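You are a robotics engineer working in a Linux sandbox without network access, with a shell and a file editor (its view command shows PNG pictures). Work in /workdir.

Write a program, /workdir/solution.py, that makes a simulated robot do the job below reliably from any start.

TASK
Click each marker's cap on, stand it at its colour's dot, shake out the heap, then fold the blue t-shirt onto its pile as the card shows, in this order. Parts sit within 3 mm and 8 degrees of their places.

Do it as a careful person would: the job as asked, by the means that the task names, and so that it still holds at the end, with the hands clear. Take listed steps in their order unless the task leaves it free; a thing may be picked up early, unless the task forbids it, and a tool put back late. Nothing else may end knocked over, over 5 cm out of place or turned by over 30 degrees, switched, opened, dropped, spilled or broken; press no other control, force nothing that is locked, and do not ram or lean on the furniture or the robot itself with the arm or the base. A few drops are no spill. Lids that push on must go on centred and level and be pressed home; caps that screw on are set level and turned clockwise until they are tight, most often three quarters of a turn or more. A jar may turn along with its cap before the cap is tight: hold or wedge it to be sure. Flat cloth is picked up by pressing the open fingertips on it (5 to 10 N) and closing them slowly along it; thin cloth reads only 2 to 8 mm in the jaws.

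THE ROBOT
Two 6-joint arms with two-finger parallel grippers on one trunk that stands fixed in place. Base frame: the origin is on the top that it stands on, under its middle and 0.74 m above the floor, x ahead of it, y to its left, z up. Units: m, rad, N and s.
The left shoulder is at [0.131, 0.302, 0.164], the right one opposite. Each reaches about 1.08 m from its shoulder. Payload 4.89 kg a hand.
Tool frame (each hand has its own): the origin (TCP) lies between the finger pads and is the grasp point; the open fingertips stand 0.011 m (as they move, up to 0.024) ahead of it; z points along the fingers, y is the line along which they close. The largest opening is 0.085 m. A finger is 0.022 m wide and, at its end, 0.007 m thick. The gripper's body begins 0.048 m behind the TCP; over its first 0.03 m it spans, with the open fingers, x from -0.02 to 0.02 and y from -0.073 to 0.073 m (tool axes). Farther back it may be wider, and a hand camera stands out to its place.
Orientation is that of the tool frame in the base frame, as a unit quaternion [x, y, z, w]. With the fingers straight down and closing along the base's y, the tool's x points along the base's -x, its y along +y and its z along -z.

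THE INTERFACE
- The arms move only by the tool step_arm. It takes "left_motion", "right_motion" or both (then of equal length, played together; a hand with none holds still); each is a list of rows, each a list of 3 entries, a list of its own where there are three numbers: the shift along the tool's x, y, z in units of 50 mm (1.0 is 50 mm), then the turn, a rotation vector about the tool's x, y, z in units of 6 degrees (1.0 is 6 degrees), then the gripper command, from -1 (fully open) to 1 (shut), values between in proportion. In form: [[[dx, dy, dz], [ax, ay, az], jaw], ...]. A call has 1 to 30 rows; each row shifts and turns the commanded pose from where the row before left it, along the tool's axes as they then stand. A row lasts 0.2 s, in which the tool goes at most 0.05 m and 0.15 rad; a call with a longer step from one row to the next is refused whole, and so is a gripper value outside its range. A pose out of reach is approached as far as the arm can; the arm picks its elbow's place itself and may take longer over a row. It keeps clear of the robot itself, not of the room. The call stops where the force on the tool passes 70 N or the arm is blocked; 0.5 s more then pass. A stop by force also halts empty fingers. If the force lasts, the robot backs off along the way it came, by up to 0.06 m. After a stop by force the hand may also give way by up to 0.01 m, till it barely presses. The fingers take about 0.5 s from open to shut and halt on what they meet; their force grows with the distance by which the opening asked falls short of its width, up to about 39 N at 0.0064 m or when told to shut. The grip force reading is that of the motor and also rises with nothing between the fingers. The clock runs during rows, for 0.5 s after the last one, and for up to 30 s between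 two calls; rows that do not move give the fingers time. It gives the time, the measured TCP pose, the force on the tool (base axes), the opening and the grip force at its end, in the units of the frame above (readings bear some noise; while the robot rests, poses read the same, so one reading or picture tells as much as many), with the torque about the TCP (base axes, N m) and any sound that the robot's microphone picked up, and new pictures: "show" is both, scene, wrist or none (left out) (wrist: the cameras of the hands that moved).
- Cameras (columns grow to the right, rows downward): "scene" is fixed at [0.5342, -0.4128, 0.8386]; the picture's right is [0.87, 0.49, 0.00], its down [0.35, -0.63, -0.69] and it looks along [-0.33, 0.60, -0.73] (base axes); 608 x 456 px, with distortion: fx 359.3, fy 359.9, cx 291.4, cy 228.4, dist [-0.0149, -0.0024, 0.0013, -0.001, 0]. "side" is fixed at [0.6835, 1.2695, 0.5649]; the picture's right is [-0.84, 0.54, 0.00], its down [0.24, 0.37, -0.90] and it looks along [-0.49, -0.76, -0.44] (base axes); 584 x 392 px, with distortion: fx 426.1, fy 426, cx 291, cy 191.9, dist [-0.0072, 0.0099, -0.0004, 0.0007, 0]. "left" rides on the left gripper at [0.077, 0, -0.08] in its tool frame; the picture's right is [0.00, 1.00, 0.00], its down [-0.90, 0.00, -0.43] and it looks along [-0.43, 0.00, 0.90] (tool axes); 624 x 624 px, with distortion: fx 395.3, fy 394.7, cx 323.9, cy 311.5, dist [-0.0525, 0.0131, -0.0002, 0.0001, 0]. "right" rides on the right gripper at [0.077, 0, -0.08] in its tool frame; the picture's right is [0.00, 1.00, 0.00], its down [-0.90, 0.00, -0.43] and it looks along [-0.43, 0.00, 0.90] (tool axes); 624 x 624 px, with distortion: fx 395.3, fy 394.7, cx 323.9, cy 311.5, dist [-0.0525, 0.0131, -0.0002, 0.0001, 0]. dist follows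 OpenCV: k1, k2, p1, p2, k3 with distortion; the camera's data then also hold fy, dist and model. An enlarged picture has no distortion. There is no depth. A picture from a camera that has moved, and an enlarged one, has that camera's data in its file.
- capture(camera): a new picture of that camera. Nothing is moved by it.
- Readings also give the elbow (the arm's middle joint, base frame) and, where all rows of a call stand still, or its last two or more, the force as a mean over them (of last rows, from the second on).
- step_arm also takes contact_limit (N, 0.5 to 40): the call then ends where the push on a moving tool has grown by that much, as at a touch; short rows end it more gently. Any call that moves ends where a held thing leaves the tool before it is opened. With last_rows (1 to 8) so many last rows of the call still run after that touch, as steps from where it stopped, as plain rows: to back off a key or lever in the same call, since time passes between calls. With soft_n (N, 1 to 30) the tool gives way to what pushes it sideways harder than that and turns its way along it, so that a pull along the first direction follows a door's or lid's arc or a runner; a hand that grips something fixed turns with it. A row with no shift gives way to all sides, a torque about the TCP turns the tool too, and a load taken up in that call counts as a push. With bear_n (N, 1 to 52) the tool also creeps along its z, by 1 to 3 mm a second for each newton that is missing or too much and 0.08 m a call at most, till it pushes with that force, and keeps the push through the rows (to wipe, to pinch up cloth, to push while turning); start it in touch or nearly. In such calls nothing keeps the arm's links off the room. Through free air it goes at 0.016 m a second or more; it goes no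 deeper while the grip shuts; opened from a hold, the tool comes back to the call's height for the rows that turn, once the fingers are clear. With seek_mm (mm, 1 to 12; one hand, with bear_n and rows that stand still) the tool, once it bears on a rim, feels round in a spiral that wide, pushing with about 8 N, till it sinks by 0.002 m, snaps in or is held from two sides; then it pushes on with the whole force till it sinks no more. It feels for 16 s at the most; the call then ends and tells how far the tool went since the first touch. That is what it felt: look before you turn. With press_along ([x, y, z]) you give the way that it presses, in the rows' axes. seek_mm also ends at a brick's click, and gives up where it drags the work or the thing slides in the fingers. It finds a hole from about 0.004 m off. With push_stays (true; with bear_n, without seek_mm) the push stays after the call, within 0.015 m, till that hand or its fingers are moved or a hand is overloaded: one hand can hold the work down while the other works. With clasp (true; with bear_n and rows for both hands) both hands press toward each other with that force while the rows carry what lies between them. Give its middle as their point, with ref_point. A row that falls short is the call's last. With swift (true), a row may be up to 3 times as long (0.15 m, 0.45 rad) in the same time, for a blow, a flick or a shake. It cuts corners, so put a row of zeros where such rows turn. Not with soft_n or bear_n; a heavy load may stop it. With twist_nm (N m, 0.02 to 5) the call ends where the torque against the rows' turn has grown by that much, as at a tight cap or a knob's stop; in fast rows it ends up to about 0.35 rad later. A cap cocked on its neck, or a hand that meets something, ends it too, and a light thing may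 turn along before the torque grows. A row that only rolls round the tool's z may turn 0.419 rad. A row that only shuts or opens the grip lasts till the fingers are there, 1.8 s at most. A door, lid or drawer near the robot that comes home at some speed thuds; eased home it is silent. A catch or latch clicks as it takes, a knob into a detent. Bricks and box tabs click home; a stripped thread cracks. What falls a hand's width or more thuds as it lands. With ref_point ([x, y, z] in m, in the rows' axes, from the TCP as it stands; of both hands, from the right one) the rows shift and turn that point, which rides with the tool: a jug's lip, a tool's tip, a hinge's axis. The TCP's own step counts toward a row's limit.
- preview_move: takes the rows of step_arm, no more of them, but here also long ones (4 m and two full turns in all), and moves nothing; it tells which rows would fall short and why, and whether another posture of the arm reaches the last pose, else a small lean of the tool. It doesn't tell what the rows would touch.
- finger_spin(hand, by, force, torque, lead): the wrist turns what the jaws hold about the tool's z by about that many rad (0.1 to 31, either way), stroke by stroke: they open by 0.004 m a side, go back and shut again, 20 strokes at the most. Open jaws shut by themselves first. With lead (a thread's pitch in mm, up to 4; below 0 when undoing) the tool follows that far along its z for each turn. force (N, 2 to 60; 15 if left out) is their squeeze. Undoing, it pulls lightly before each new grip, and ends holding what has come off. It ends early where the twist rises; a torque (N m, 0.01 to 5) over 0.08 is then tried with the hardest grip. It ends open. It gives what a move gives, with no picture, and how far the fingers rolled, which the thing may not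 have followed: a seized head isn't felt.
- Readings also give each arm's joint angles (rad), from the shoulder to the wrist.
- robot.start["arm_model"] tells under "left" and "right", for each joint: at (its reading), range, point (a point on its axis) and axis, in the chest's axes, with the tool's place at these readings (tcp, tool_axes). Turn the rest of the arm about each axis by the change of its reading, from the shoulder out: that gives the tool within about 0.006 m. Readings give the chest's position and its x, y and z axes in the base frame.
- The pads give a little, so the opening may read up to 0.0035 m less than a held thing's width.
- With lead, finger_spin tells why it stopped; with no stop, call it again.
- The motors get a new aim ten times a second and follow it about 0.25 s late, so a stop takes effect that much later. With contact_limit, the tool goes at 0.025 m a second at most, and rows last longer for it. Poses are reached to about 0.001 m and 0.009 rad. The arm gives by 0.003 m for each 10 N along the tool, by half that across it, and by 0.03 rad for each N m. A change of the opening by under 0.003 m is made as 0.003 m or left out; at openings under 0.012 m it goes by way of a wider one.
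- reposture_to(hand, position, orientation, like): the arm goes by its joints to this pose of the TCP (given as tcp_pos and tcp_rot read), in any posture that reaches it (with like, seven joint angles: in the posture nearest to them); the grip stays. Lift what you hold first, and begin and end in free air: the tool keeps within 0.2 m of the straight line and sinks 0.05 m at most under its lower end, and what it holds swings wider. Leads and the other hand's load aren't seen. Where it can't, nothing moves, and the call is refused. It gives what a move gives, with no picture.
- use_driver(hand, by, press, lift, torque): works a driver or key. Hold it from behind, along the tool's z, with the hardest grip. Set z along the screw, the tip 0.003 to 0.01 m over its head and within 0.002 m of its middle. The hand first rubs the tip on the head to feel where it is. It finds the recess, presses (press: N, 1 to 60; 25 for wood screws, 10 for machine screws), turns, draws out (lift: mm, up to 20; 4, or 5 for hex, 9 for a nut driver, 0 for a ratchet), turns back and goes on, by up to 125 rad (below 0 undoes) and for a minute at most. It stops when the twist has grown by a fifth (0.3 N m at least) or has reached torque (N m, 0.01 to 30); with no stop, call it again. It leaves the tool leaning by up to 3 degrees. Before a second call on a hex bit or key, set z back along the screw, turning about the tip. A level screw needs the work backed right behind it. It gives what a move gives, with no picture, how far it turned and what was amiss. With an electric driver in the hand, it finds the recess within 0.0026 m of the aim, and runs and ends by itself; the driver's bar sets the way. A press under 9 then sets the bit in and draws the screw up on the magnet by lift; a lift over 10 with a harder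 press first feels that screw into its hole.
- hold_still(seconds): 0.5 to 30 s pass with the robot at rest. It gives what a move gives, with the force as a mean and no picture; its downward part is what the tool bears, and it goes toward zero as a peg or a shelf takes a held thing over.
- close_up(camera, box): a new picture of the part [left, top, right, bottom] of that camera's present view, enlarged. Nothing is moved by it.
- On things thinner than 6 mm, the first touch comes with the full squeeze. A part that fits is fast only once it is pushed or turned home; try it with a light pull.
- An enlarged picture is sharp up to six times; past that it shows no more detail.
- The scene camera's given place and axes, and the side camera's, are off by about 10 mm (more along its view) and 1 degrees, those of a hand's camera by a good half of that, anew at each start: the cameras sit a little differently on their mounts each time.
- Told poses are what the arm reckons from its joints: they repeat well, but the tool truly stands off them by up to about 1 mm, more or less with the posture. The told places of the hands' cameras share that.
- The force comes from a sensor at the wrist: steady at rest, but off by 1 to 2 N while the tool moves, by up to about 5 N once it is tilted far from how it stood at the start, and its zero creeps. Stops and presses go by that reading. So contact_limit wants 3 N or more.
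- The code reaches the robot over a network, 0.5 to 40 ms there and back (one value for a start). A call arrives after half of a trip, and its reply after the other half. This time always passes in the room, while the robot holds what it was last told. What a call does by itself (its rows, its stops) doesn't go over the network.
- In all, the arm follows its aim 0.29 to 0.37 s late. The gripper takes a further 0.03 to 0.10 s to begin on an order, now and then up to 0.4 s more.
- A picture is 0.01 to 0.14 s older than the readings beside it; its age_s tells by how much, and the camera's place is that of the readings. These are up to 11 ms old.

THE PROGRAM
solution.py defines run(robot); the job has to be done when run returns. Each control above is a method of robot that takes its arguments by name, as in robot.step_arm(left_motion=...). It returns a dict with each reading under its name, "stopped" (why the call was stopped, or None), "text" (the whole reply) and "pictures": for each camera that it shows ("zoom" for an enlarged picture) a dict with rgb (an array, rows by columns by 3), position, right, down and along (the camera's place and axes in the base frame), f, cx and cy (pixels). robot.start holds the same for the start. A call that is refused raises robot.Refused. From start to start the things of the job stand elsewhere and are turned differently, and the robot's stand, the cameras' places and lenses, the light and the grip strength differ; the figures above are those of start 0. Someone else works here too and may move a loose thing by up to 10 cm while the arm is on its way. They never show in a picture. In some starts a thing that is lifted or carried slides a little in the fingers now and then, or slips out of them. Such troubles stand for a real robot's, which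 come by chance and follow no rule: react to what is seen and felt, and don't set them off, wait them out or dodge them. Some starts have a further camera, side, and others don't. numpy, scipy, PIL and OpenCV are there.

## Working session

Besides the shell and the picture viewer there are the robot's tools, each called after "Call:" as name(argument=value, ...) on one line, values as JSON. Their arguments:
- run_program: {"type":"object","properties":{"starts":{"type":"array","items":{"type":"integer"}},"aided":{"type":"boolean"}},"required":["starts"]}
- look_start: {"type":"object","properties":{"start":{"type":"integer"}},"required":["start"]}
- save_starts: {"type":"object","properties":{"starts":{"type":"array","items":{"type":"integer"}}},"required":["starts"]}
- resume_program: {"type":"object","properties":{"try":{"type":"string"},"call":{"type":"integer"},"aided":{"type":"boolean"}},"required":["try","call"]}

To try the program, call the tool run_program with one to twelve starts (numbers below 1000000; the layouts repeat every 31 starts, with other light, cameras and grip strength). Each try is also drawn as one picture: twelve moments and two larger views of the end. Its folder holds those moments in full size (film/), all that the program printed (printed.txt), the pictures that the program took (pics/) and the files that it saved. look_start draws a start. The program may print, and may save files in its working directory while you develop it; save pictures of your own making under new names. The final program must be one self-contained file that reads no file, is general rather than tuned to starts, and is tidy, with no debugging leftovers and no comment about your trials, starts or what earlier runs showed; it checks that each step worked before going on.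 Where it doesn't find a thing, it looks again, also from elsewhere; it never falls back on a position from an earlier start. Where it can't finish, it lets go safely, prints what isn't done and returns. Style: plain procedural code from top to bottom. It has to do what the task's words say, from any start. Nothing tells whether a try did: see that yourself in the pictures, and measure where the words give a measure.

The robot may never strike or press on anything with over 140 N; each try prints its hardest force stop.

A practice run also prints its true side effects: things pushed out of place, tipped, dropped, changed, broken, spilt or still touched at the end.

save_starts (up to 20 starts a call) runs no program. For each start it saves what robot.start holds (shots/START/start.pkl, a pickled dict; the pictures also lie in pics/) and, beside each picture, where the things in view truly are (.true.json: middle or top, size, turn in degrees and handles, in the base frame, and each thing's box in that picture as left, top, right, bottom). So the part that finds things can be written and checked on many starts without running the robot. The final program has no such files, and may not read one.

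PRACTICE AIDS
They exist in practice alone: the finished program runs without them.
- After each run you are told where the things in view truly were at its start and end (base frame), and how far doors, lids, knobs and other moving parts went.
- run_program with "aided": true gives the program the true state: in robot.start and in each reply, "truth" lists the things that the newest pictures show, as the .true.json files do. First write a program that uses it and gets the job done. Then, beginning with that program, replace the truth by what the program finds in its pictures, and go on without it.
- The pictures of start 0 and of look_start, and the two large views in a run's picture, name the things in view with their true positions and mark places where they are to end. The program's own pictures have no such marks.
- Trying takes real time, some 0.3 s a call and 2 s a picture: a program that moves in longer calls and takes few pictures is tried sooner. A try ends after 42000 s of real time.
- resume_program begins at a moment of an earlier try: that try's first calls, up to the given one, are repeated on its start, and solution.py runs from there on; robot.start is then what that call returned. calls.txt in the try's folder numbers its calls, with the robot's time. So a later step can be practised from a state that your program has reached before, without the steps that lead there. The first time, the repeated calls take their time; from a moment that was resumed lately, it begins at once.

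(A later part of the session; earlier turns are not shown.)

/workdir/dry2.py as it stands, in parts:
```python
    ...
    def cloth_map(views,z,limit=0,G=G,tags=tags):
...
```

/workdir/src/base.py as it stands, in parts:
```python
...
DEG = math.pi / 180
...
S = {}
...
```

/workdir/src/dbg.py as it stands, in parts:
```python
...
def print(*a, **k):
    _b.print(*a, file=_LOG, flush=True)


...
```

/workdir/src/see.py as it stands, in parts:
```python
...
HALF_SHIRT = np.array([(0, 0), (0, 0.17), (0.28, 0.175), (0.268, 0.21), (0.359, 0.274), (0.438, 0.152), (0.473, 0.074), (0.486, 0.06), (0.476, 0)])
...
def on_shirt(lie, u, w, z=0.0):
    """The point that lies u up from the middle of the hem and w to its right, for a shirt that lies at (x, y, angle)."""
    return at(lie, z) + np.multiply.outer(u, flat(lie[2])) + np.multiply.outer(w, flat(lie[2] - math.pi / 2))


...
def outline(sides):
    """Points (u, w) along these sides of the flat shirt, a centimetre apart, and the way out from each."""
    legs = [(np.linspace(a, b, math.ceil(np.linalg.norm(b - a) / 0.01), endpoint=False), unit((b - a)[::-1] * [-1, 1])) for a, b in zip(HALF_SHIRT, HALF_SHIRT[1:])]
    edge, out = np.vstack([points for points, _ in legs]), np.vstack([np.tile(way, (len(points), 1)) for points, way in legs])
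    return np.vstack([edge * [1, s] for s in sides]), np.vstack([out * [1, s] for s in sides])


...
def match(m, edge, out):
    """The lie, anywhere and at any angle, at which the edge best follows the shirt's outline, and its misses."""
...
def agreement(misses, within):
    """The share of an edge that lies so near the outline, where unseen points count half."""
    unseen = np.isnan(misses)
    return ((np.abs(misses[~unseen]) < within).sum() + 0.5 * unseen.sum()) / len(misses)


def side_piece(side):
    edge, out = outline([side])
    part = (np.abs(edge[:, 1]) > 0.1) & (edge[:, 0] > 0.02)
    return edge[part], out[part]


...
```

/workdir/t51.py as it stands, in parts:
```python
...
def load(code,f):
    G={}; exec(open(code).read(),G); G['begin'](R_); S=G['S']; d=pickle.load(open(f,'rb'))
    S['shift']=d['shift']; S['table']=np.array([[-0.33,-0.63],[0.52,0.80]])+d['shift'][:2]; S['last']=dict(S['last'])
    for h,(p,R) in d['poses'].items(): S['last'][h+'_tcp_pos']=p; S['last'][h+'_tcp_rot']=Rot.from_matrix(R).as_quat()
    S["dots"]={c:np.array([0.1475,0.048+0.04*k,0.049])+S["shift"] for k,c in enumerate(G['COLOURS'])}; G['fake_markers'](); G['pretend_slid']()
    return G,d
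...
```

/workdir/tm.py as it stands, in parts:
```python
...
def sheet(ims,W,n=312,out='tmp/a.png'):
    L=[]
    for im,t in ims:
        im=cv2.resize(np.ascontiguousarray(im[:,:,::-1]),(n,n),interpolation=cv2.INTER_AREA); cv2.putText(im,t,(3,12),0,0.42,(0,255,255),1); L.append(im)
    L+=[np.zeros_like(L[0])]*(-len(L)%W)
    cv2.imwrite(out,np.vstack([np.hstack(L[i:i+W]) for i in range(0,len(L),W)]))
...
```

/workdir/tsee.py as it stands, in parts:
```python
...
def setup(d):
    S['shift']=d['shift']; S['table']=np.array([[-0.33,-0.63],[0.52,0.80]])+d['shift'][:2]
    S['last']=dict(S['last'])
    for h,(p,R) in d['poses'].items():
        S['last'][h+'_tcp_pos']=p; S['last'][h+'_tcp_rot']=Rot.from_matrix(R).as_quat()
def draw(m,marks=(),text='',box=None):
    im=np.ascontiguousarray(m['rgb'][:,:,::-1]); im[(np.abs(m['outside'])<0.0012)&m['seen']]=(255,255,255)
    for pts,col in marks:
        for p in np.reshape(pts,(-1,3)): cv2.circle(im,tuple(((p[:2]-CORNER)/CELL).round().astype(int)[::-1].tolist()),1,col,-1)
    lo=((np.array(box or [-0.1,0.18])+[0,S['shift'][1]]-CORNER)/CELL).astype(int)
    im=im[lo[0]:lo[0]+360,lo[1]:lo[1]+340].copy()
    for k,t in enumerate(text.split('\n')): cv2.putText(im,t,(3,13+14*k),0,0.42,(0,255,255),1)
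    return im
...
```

View /workdir/tmp/a.png

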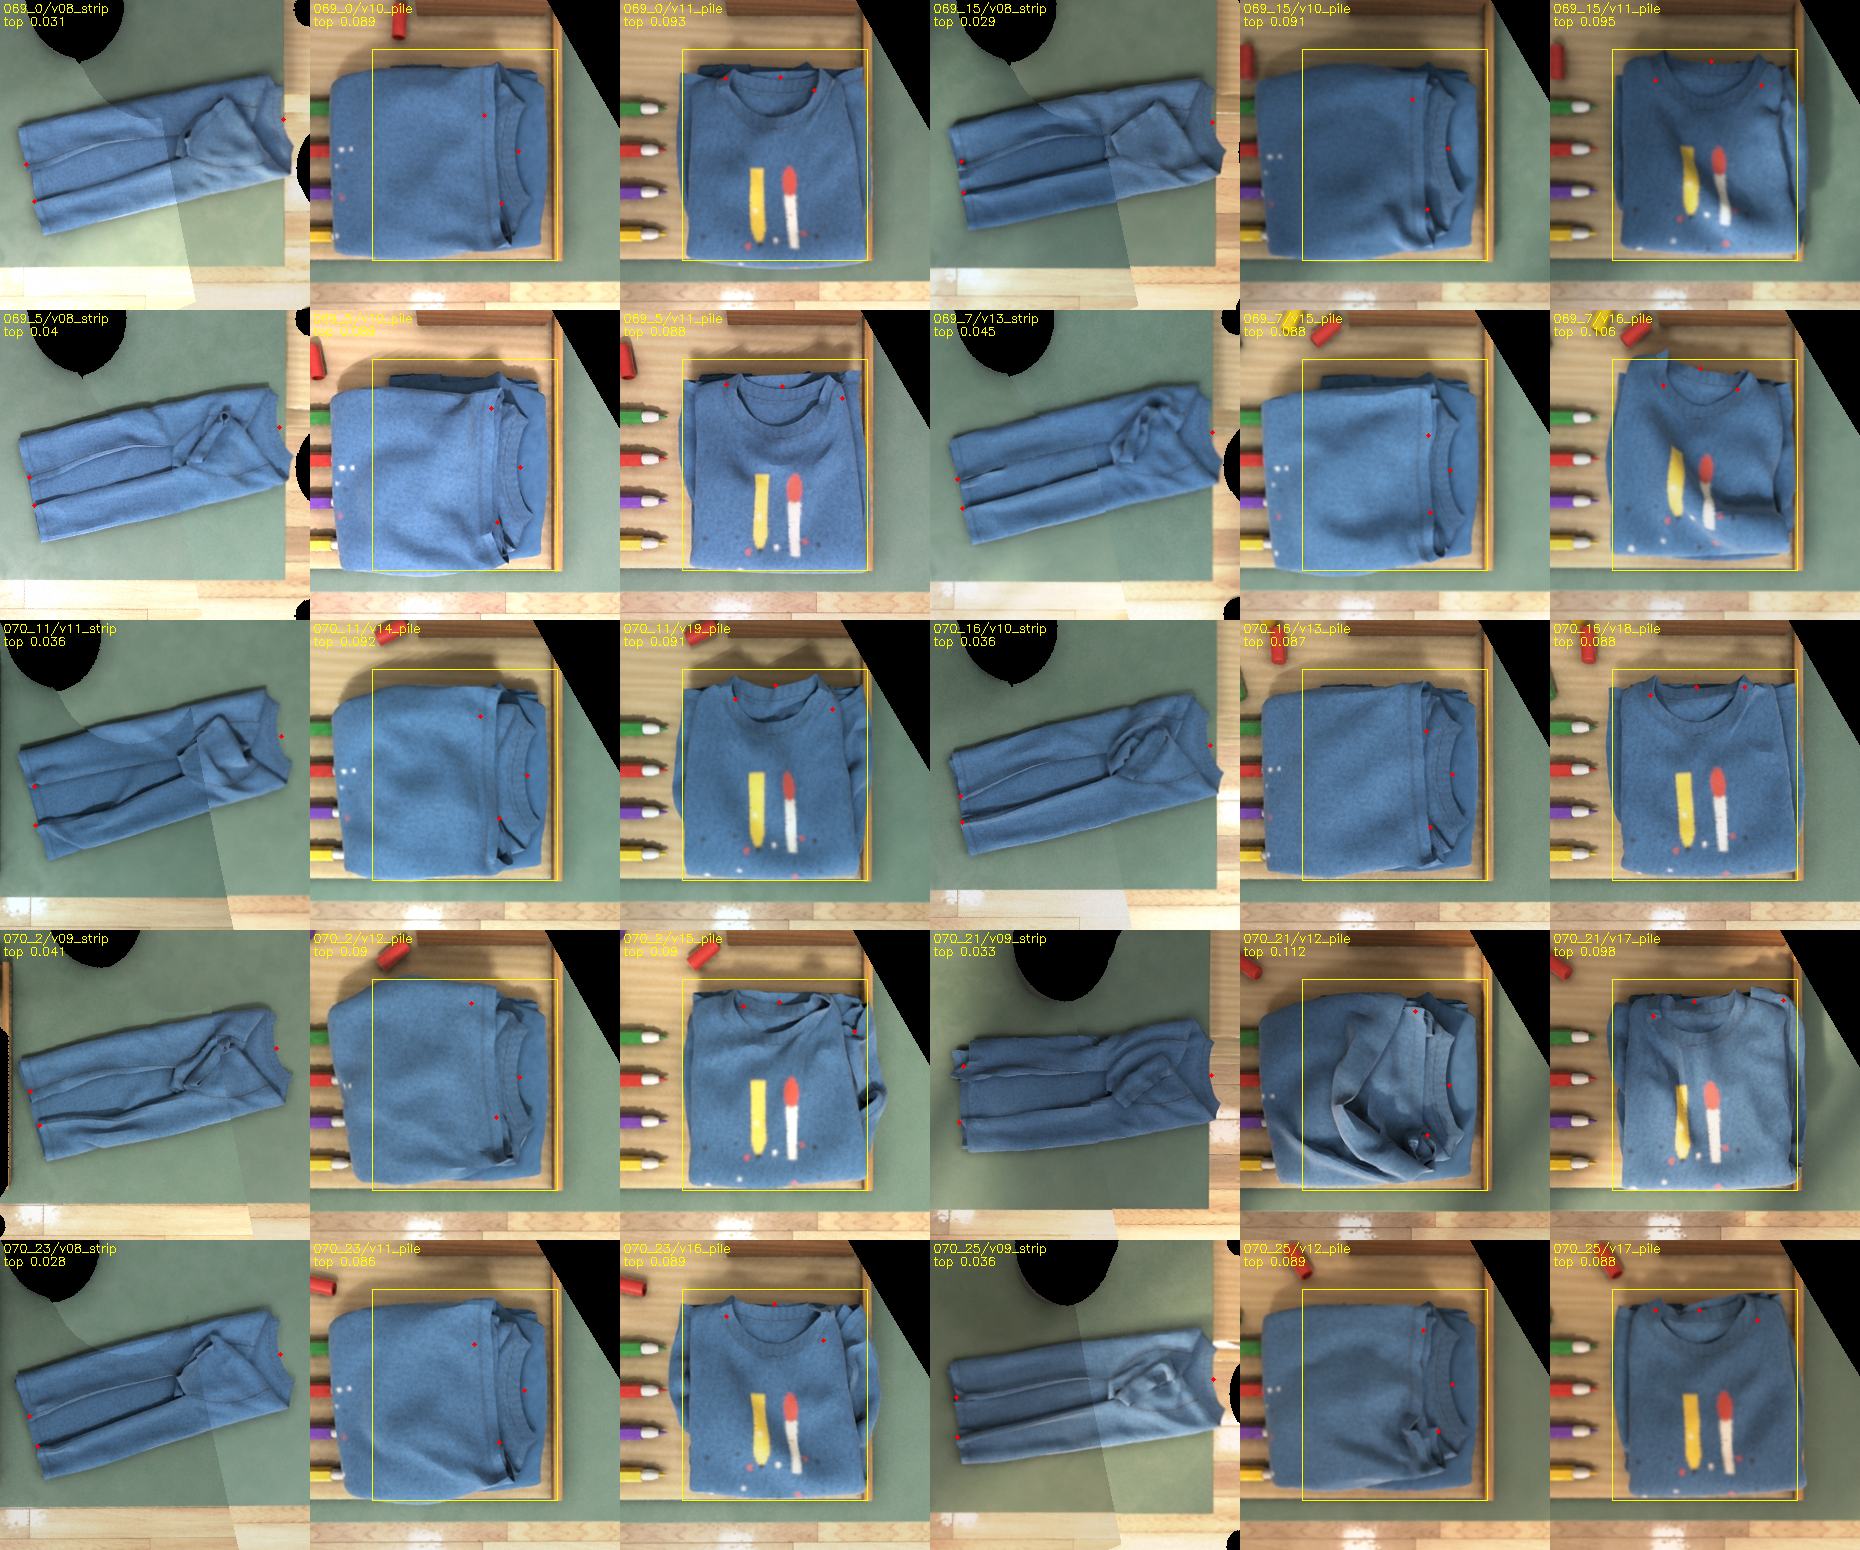

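```bash
cd /workdir && cat > t52.py <<'E'
from tsee import *
for dr in [d for r in sys.argv[1:] for d in sorted(glob.glob(f'runs/{r}*'))]:
    fs=[f for f in sorted(glob.glob(dr+'/v*_pile.pkl'))]
    if len(fs)<2: continue
    d=pickle.load(open(fs[-1],'rb')); t=d['truth']; T=d['v']['truth']
    c=np.array([0.35,0.081,0])+d['shift']
    if '-v' in sys.argv: print([x for x in T if 'shirt' in x['name']]); break
    print(dr[5:],((np.array(t['corners'])-c)*1e3).round()[:,:2].astype(int).tolist(),'c',((np.array(t['centre'])-c)*1e3).round(),'neck',((np.array(t['neck'])-c)*1e3).round(),t['top_z'],t['lies_open'])
E
python t52.py 069 070 073; python t52.py 073_start12 -v; grep -h "^on pile\|^heights" runs/073*/log.txt | sed 's/np.int64//g; s/\(\.[0-9][0-9][0-9]\)[0-9]*/\1/g'
```

```text
[{'name': 'blue t-shirt', 'centre': [0.41, 0.131, 0.063], 'corners': [[0.515, 0.026, 0.057], [0.505, 0.242, 0.055], [0.295, 0.236, 0.06], [0.29, 0.028, 0.055]], 'top_z': 0.087, 'own_corners': [[0.306, 0.078, 0.057], [0.33, 0.225, 0.067], [0.402, 0.108, 0.059], [0.408, 0.189, 0.056]], 'lies_open': 0.3, 'neck': [0.29, 0.125, 0.056]}, {'name': 'folded blue t-shirt', 'centre': [0.4, 0.13, 0.04], 'size': [0.215, 0.244, 0.021], 'yaw': 91.0, 'tilt': 0, 'foot_top_z': [0.03, 0.05]}, {'name': 'folded blue t-shirt', 'centre': [0.392, 0.126, 0.019], 'size': [0.215, 0.244, 0.021], 'yaw': 89.0, 'tilt': 0, 'foot_top_z': [0.007, 0.031]}]
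heights 0.075 0.084 ((9), (0)) low 0.068 collar 0.066
on pile [-0.119  0.12  -0.116  0.121] [-0.01  -0.003]
heights 0.077 0.090 ((19), (30)) low 0.064 collar 0.060
on pile [-0.115  0.117 -0.105  0.114] [-0.009  0.009]
heights 0.074 0.102 ((0), (13)) low 0.054 collar 0.069
heights 0.075 0.084 ((106), (73)) low 0.057 collar 0.070
on pile [-0.109  0.151 -0.097  0.141] [-0.048  0.036]
heights 0.073 0.112 ((14), (158)) low 0.052 collar 0.057
heights 0.072 0.120 ((198), (54)) low 0.052 collar 0.058
heights 0.073 0.108 ((0), (66)) low 0.052 collar 0.056
on pile [-0.16   0.121 -0.102  0.117] False
heights 0.079 0.110 ((197), (13)) low 0.070 collar 0.077
heights 0.079 0.099 ((189), (132)) low 0.070 collar 0.075
heights 0.079 0.110 ((197), (15)) low 0.071 collar 0.066
on pile [-0.13   0.109 -0.115  0.107] [ 0.011 -0.008]
heights 0.073 0.096 ((195), (158)) low 0.060 collar 0.058
heights 0.073 0.095 ((193), (159)) low 0.061 collar 0.059
heights 0.072 0.095 ((195), (158)) low 0.061 collar 0.059
on pile [-0.122  0.123 -0.121  0.102] [-0.002 -0.011]
heights 0.075 0.104 ((130), (0)) low 0.066 collar 0.061
heights 0.074 0.106 ((131), (0)) low 0.064 collar 0.061
heights 0.074 0.124 ((194), (18)) low 0.065 collar 0.061
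on pile [-0.116  0.124 -0.104  0.116] [-0.008  0.034]Traceback (most recent call last):
  File "/workdir/t52.py", line 5, in <module>
    d=pickle.load(open(fs[-1],'rb')); t=d['truth']; T=d['v']['truth']
                                                      ~~~~~~^^^^^^^^^
KeyError: 'truth'
```

```bash
cd /workdir && sed -i "s/d\['v'\]\['truth'\]/d['v'].get('truth')/" t52.py && python t52.py 069 070 073; tail -5 runs/073_start12/printed.txt | cut -c1-600
```

```text
069_start0 [[114, -97], [124, 104], [-105, 102], [-98, -110]] c [25.  1. 63.] neck [-90.   6.  57.] 0.093 0.28
069_start15 [[106, 115], [-108, 99], [-106, -93], [104, -86]] c [10.  3. 63.] neck [-109.    7.   58.] 0.095 0.28
069_start5 [[115, -99], [123, 105], [-112, 101], [-102, -108]] c [21.  2. 63.] neck [-91.   9.  56.] 0.088 0.28
069_start7 [[105, -109], [95, 94], [-100, 97], [-110, -102]] c [  6. -10.  65.] neck [-112.   -5.   60.] 0.106 0.27
070_start11 [[115, -102], [116, 93], [-108, 103], [-104, -108]] c [14. -6. 63.] neck [-103.    0.   58.] 0.091 0.28
070_start16 [[108, -97], [109, 106], [-109, 106], [-105, -114]] c [10.  3. 63.] neck [-102.  -10.   61.] 0.088 0.28
070_start2 [[112, -98], [108, 102], [-108, 102], [-111, -96]] c [11.  4. 62.] neck [-96.   5.  56.] 0.09 0.29
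070_start21 [[120, -94], [103, 108], [-110, 98], [-97, -105]] c [15.  4. 63.] neck [-96. -12.  54.] 0.098 0.28
070_start23 [[107, 107], [-110, 103], [-110, -107], [107, -95]] c [11.  1. 62.] neck [-105.   -0.   58.] 0.089 0.29
070_start25 [[113, -89], [100, 119], [-121, 83], [-106, -100]] c [12.  7. 64.] neck [-98.  -6.  67.] 0.088 0.28
073_start12 [[115, -105], [105, 111], [-105, 105], [-110, -103]] c [10.  0. 63.] neck [-110.   -6.   56.] 0.087 0.3
073_start13 [[101, -101], [113, 105], [-103, 111], [-107, -99]] c [12.  1. 64.] neck [-97.  -7.  57.] 0.089 0.27
073_start27 [[98, -55], [54, 143], [-146, 92], [-118, -100]] c [-27.  24.  59.] neck [-134.   12.   36.] 0.083 0.27
073_start29 [[136, -70], [98, 103], [-98, 99], [-106, -103]] c [41. 16. 69.] neck [-5. 74. 80.] 0.111 0.27
073_start3 [[118, -107], [127, 93], [-106, 100], [-108, -83]] c [26. -5. 65.] neck [-86. -11.  65.] 0.09 0.28
073_start30 [[121, -100], [114, 102], [-110, 93], [-105, -107]] c [17. -8. 63.] neck [-103.  -17.   59.] 0.088 0.28
073_start4 [[116, -83], [110, 112], [-115, 97], [-101, -101]] c [11. 10. 63.] neck [-100.   33.   58.] 0.089 0.27
```

```bash
cd /workdir && python - <<'E'
import cv2,numpy as np
cv2.imwrite('tmp/a.png',np.vstack([cv2.imread(f'runs/073_start{s}/sheet.png')[-260:] for s in (27,29,12,3,4)]))
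E
grep -h "truth hang l" runs/073_start{27,29,12,3,4,13,30}/log.txt
```

```text
   truth hang l [0.484 0.261 0.287] [91. -0.] r [0.488 0.106 0.287] [271. -14.] [[0.488, 0.134, 0.303], [0.483, 0.227, 0.291]] [0.5, 0.199, 0.281] 0.319
   truth hang l [0.483 0.112 0.287] [92. -0.] r [ 0.487 -0.045  0.288] [271. -15.] [[0.499, -0.015, 0.29], [0.484, 0.1, 0.287]] [0.5, 0.112, 0.236] 0.318
   truth hang l [0.532 0.213 0.289] [91.  0.] r [0.535 0.056 0.286] [271. -15.] [[0.534, 0.08, 0.301], [0.529, 0.228, 0.278]] [0.543, 0.122, 0.29] 0.315
   truth hang l [0.534 0.212 0.287] [91.  0.] r [0.535 0.055 0.287] [271. -15.] [[0.535, 0.086, 0.283], [0.535, 0.207, 0.285]] [0.554, 0.122, 0.289] 0.309
   truth hang l [0.482 0.261 0.285] [91.  0.] r [0.484 0.105 0.286] [271. -15.] [[0.486, 0.124, 0.302], [0.479, 0.229, 0.282]] [0.499, 0.209, 0.289] 0.315
   truth hang l [0.484 0.061 0.287] [91. -0.] r [ 0.486 -0.095  0.287] [271. -15.] [[0.489, -0.055, 0.294], [0.486, 0.039, 0.307]] [0.496, -0.02, 0.294] 0.312
   truth hang l [0.483 0.163 0.287] [91. -0.] r [0.485 0.005 0.288] [271. -15.] [[0.487, 0.019, 0.299], [0.488, 0.142, 0.308]] [0.5, 0.07, 0.285] 0.314
```

View /workdir/tmp/a.png

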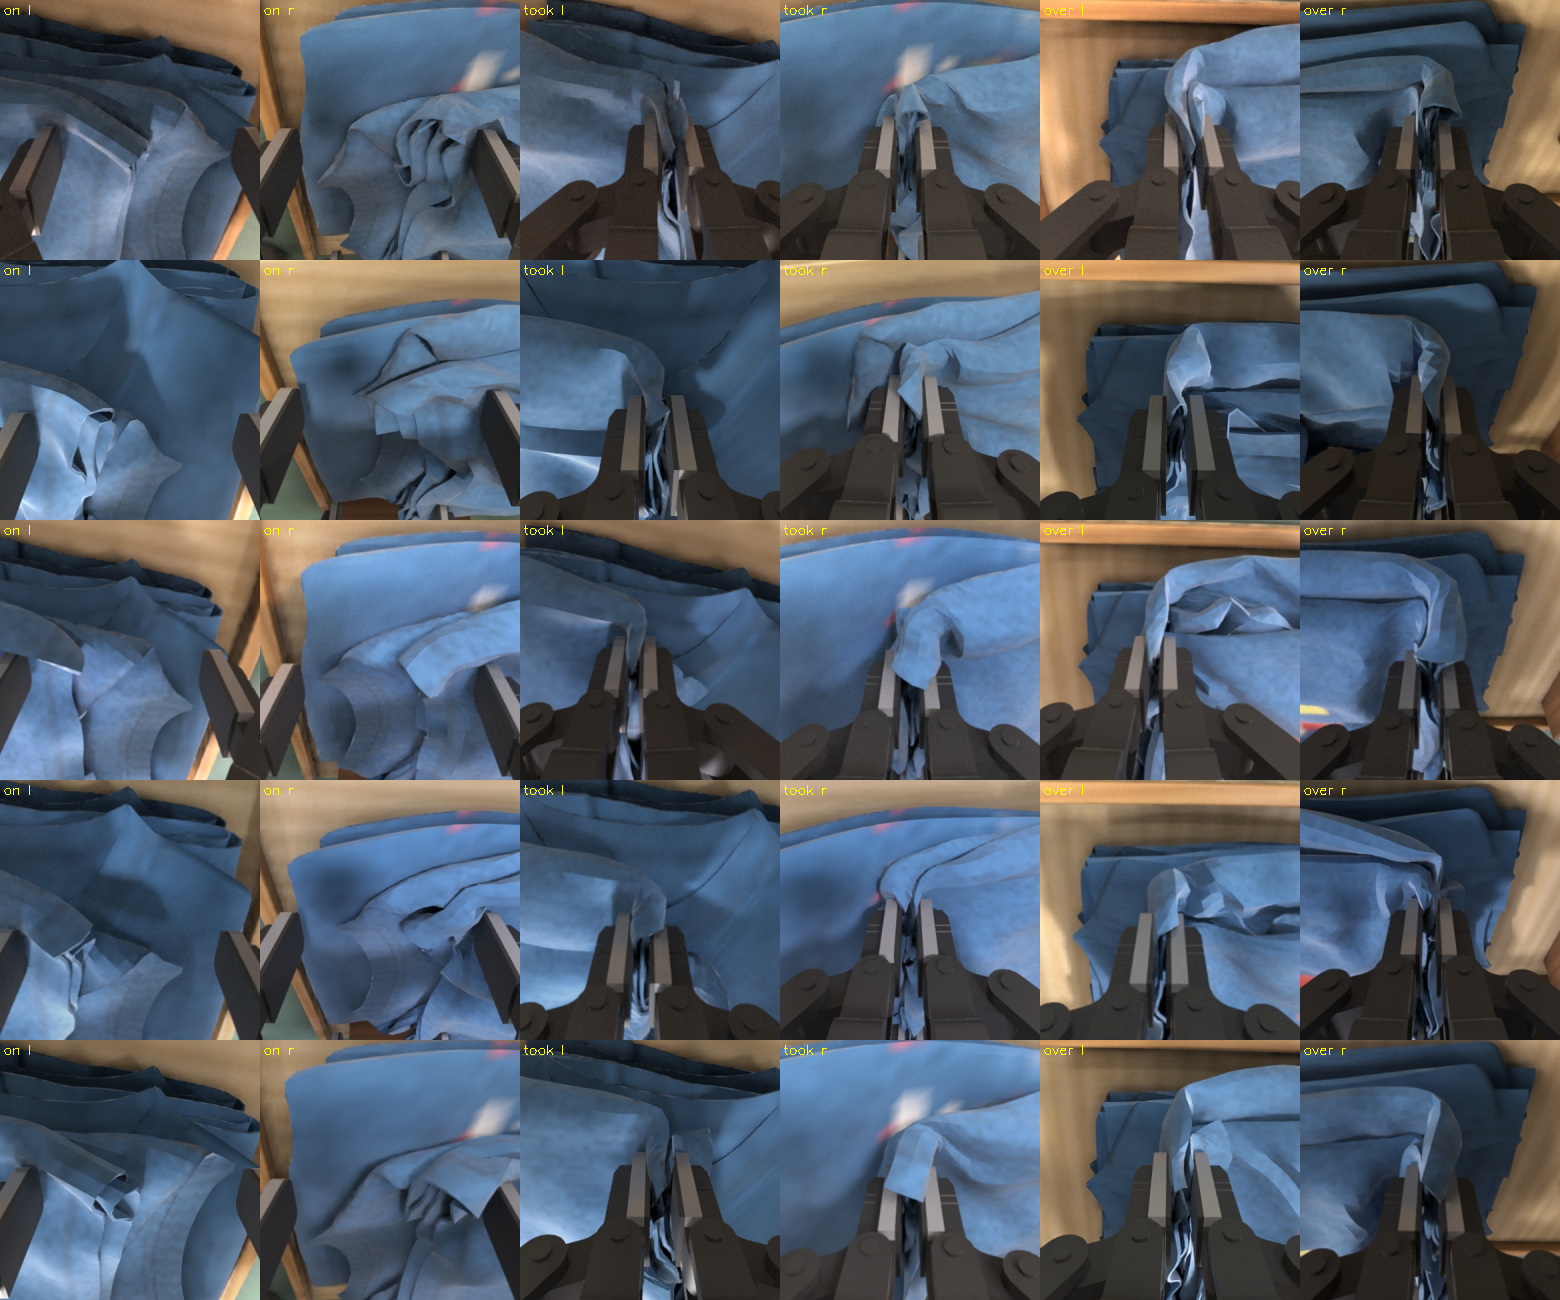

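```bash
cd /workdir && cat > t53.py <<'E'
from tsee import *
def piece(side,low,w):
    e,o=outline([side]); p=(np.abs(e[:,1])>w)&(e[:,0]>low); return e[p],o[p]
ims=[]
for f in sorted(glob.glob('runs/0[5-7]*/v*_diag.pkl')+glob.glob('runs/073*/v*_flat.pkl')+glob.glob('runs/0[67]*/v*_stuck.pkl')):
    d=pickle.load(open(f,'rb')); setup(d); t=d['truth']
    if not t or 'views' not in d: continue
    m=cloth_map(d['views'],0.003)
    if m is None: continue
    lie,miss=match(m,*side_piece(1))
    if agreement(miss,0.008)>0.8 and abs(lie[2]/DEG-100)<20: continue
    key=tuple(np.round(t['neck'],2))
    if key in S.setdefault('had',set()): continue
    S['had'].add(key)
    marks=[];txt=f[5:-4].replace('start','')
    for low,w,col in [(0.02,0.1,(0,0,255)),(0.2,0.08,(0,255,0))]:
        a,s,lie=max(((agreement(mi,0.008),s,l) for s in (1,-1) for l,mi in [match(m,*piece(s,low,w))]),key=lambda x:x[0])
        e=min(np.linalg.norm(on_shirt(lie,0.32,0.245*s)[:2]-np.array(c[:2])) for c in t['own_corners'][2:])
        txt+=f"\n{a:.2f} s{s} {lie[2]/DEG:.0f} e{e*1e3:.0f}"; marks.append((on_shirt(lie,*piece(s,low,w)[0].T),col))
    ims.append(draw(m,marks,txt))
sheet(ims,'tmp/a.png',6,310)
E
python t53.py; grep -B3 -A1 slipped runs/069_start2/log.txt | cut -c1-200
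```

```text
open [0.398 0.316 1.789] [0.398 0.33  1.85 ] 0.80 print 0.0 | -1 103 0.94 | 1 105 0.94
[pinch r[102.  15.] l[298.  45.] cost 29] t=299.1 wall=2369 | l [0.078, 0.595, 0.027] F[-1.4, 3.7, 8.3] w0.0000 | r [0.234, 0.307, 0.028] F[1.5, 0.2, 9.4] w0.0019
[pinch r[102.  15.] l[297.  45.] cost 29] t=311.1 wall=2494 | l [0.081, 0.597, 0.026] F[-0.6, 3.7, 12.3] w0.0015 | r [0.234, 0.307, 0.028] F[1.4, 0.3, 9.1] w0.0019
STUCK the shirt slipped out of the fingers ['job', 'fold_shirt', 'fold_side', 'lay', 'follow']
[stuck] t=315.4 wall=2546 | l [0.375, 0.666, 0.035] F[0.5, 1.8, 0.9] w0.0007 | r [0.357, 0.322, 0.033] F[-1.3, 0.0, -0.2] w0.0019
```

View /workdir/tmp/a.png

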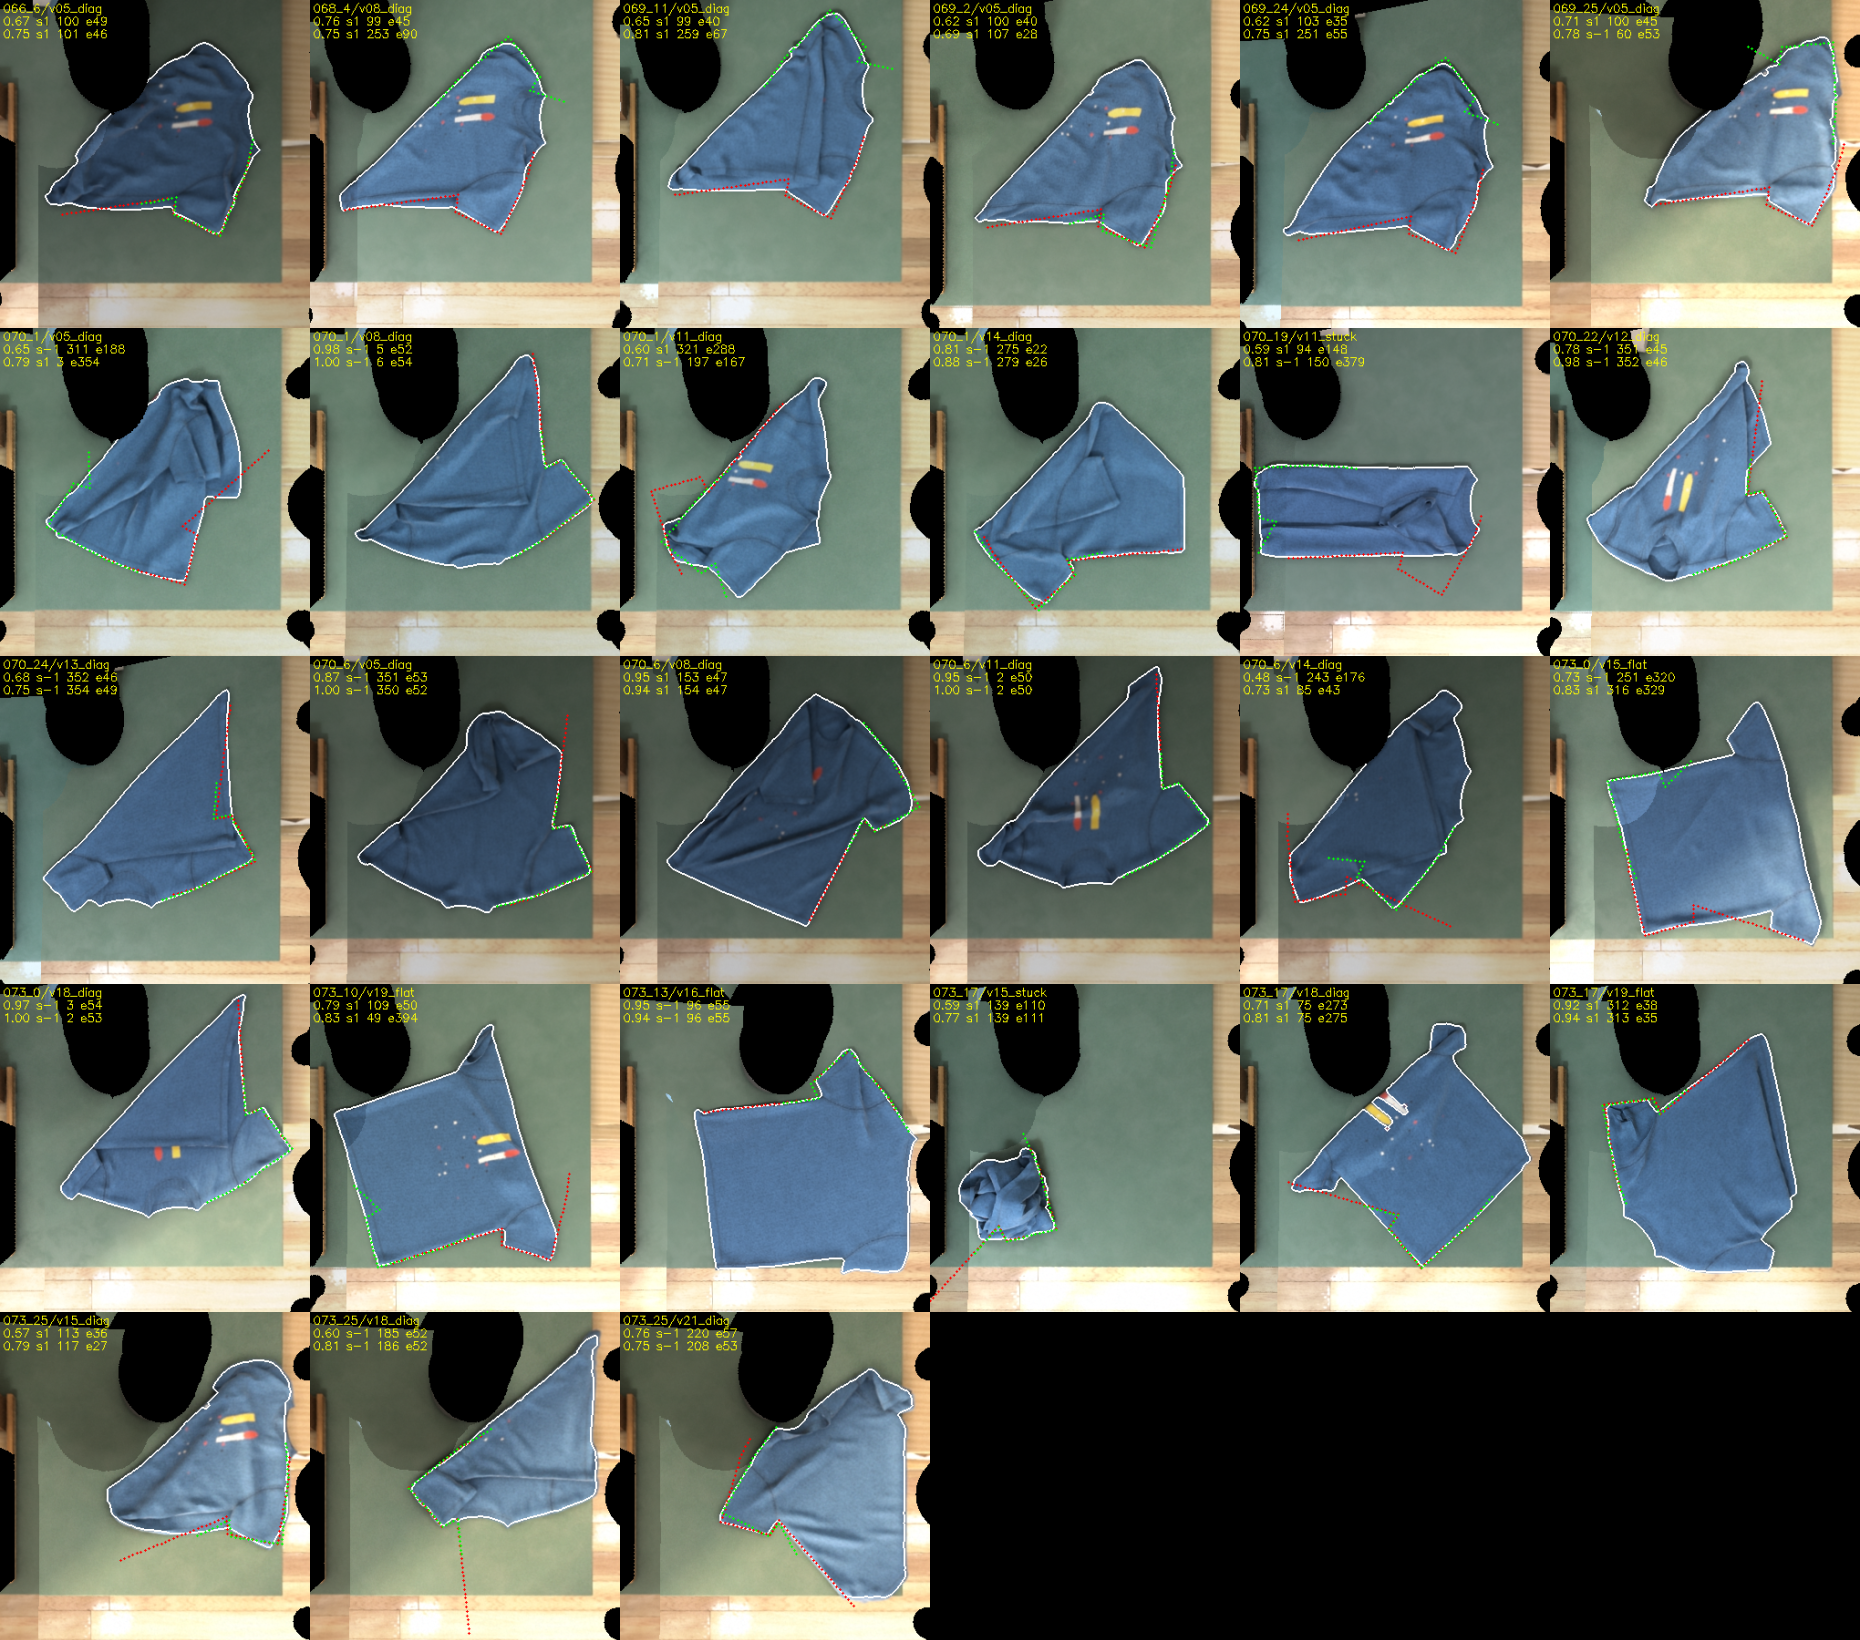

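```bash
cd /workdir && cat > t54.py <<'E'
from tsee import *
import os
def piece(side,low,top,rep):
    e,o=outline([side]); p=(np.abs(e[:,1])>0.1)&(e[:,0]>low)&(e[:,0]<top)
    n=p*(1+rep*(np.linalg.norm(np.abs(e)-HALF_SHIRT[2],axis=1)<0.045))
    return np.repeat(e,n,axis=0),np.repeat(o,n,axis=0)
if not os.path.exists('tmp/odd.pkl'):
    D=[];had=set()
    for f in sorted(glob.glob('runs/0[5-7]*/v*_diag.pkl')+glob.glob('runs/07*/v*_flat.pkl')+glob.glob('runs/0[67]*/v*_stuck.pkl')):
        d=pickle.load(open(f,'rb')); setup(d); t=d['truth']
        if not t or 'views' not in d: continue
        m=cloth_map(d['views'],0.003)
        if m is None or tuple(np.round(t['neck'],2)) in had: continue
        had.add(tuple(np.round(t['neck'],2)))
        lie,miss=match(m,*side_piece(1))
        if agreement(miss,0.008)>0.8 and abs(lie[2]/DEG-100)<20: continue
        D.append((f,{k:d[k] for k in ('shift','poses','truth')},m))
    pickle.dump(D,open('tmp/odd.pkl','wb'))
D=pickle.load(open('tmp/odd.pkl','rb'))
V=[(0.02,1,0),(0.02,1,2),(0.02,0.39,2),(0.12,0.42,2),(0.02,0.42,4)]
for f,d,m in D:
    setup(d); t=d['truth']; out=[]
    for v in V:
        a,s,lie=max(((agreement(mi,0.008),s,l) for s in (1,-1) for l,mi in [match(m,*piece(s,*v))]),key=lambda x:x[0])
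        e=min(np.linalg.norm(on_shirt(lie,0.359,0.274*s)[:2]-np.array(c[:2])) for c in t['own_corners'][2:])
        out.append(f"{a:.2f} {s:2} {lie[2]/DEG:3.0f} {'ok ' if e<0.06 else 'BAD'}")
    print(f"{f[5:-4].replace('start',''):18}",' | '.join(out))
E
time python t54.py
```

```text
066_6/v05_diag     0.67  1 100 ok  | 0.60  1 101 ok  | 0.71 -1 141 BAD | 0.62  1 105 ok  | 0.49 -1 292 ok 
068_4/v08_diag     0.76  1  99 ok  | 0.64  1  99 ok  | 0.59  1  91 ok  | 0.59 -1  84 BAD | 0.49 -1  82 BAD
069_11/v05_diag    0.65  1  99 ok  | 0.67  1  94 ok  | 0.59  1  92 ok  | 0.66 -1 285 ok  | 0.63 -1 132 BAD
069_2/v05_diag     0.62  1 100 ok  | 0.54  1 100 ok  | 0.59 -1 135 BAD | 0.58 -1 300 ok  | 0.51  1 106 ok 
069_24/v05_diag    0.62  1 103 ok  | 0.58 -1  85 BAD | 0.57  1  97 ok  | 0.56 -1  85 BAD | 0.59  1  98 ok 
069_25/v05_diag    0.71  1 100 ok  | 0.71  1 100 ok  | 0.75  1  99 ok  | 0.78  1 101 ok  | 0.70  1  97 ok 
070_1/v05_diag     0.65 -1 311 BAD | 0.60  1 166 BAD | 0.75 -1 138 BAD | 0.67  1 168 BAD | 0.73  1 167 BAD
070_1/v08_diag     0.98 -1   5 ok  | 0.99 -1   6 ok  | 0.99 -1   5 ok  | 1.00 -1   6 ok  | 0.99 -1   6 ok 
070_1/v11_diag     0.60  1 321 BAD | 0.52 -1 194 BAD | 0.79 -1 137 BAD | 0.55 -1 198 BAD | 0.54 -1 195 BAD
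070_1/v14_diag     0.81 -1 275 ok  | 0.86 -1 274 ok  | 0.96 -1 273 ok  | 0.89 -1 275 ok  | 0.96 -1 274 ok 
070_11/v06_flat    0.79  1 105 ok  | 0.83  1 105 ok  | 0.99  1 104 ok  | 0.92  1 105 ok  | 0.94  1 105 ok 
070_16/v06_flat    0.92 -1 100 ok  | 0.88 -1 100 ok  | 0.88 -1 103 ok  | 0.86 -1 104 ok  | 0.88  1 100 ok 
070_19/v11_stuck   0.59  1  94 BAD | 0.59  1  93 BAD | 0.71 -1 269 BAD | 0.58 -1  50 BAD | 0.67 -1 269 BAD
070_22/v06_flat    0.94 -1 100 ok  | 0.89 -1 100 ok  | 0.94 -1 102 ok  | 0.88 -1 102 ok  | 0.90 -1 101 ok 
070_22/v09_flat    0.65 -1 257 BAD | 0.59  1 109 ok  | 0.68  1 109 BAD | 0.61  1 109 BAD | 0.61  1 109 BAD
070_22/v12_diag    0.78 -1 351 ok  | 0.82 -1 352 ok  | 0.76 -1 354 ok  | 0.86 -1 354 ok  | 0.83 -1 354 ok 
070_24/v10_flat    0.79  1 104 ok  | 0.83  1 104 ok  | 1.00  1 104 ok  | 0.92  1 105 ok  | 0.95  1 104 ok 
070_24/v13_diag    0.68 -1 352 ok  | 0.64 -1  -2 ok  | 0.59  1 185 BAD | 0.58  1 157 ok  | 0.55  1 141 BAD
070_6/v05_diag     0.87 -1 351 ok  | 0.90 -1 352 ok  | 0.88 -1 352 ok  | 1.00 -1 352 ok  | 0.91 -1 352 ok 
070_6/v08_diag     0.95  1 153 ok  | 0.96  1 153 ok  | 0.96  1 153 ok  | 0.94  1 153 ok  | 0.96  1 153 ok 
070_6/v11_diag     0.95 -1   2 ok  | 0.95 -1   2 ok  | 0.94 -1   2 ok  | 1.00 -1   4 ok  | 0.96 -1   3 ok 
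070_6/v14_diag     0.48 -1 243 BAD | 0.54  1 110 ok  | 0.71 -1 140 BAD | 0.64  1 113 ok  | 0.64  1 113 ok 
073_0/v15_flat     0.73 -1 251 BAD | 0.80 -1 103 ok  | 0.96 -1 103 ok  | 0.88 -1 104 ok  | 0.90 -1 103 ok 
073_0/v18_diag     0.97 -1   3 ok  | 0.98 -1   3 ok  | 0.96 -1   3 ok  | 1.00 -1   3 ok  | 0.97 -1   3 ok 
073_10/v19_flat    0.79  1 109 ok  | 0.83  1 109 ok  | 1.00  1 108 ok  | 0.92  1 108 ok  | 0.95  1 109 ok 
073_13/v16_flat    0.95 -1  96 ok  | 0.89 -1  96 ok  | 0.97 -1  97 ok  | 1.00 -1  97 ok  | 0.91 -1  97 ok 
073_17/v15_stuck   0.59  1 139 BAD | 0.53  1 236 BAD | 0.54  1 240 BAD | 0.62  1 341 ok  | 0.55  1 336 BAD
073_17/v18_diag    0.71  1  75 BAD | 0.71 -1 221 ok  | 0.87 -1 222 ok  | 0.77 -1 222 ok  | 0.84 -1 221 ok 
073_17/v19_flat    0.92  1 312 ok  | 0.88  1 312 ok  | 0.90  1 310 ok  | 0.89  1 313 ok  | 0.86  1 310 ok 
073_25/v15_diag    0.57  1 113 ok  | 0.54  1 117 ok  | 0.75  1 180 BAD | 0.56 -1 198 BAD | 0.61 -1 131 BAD
073_25/v18_diag    0.60 -1 185 BAD | 0.63 -1 185 BAD | 0.63 -1 357 BAD | 0.67 -1 186 BAD | 0.59  1 110 BAD
073_25/v21_diag    0.76 -1 220 ok  | 0.82 -1 220 ok  | 0.97 -1 221 ok  | 0.92 -1 221 ok  | 0.93 -1 221 ok 
real	2m53.145s
user	3m20.844s
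sys	0m5.453s
```

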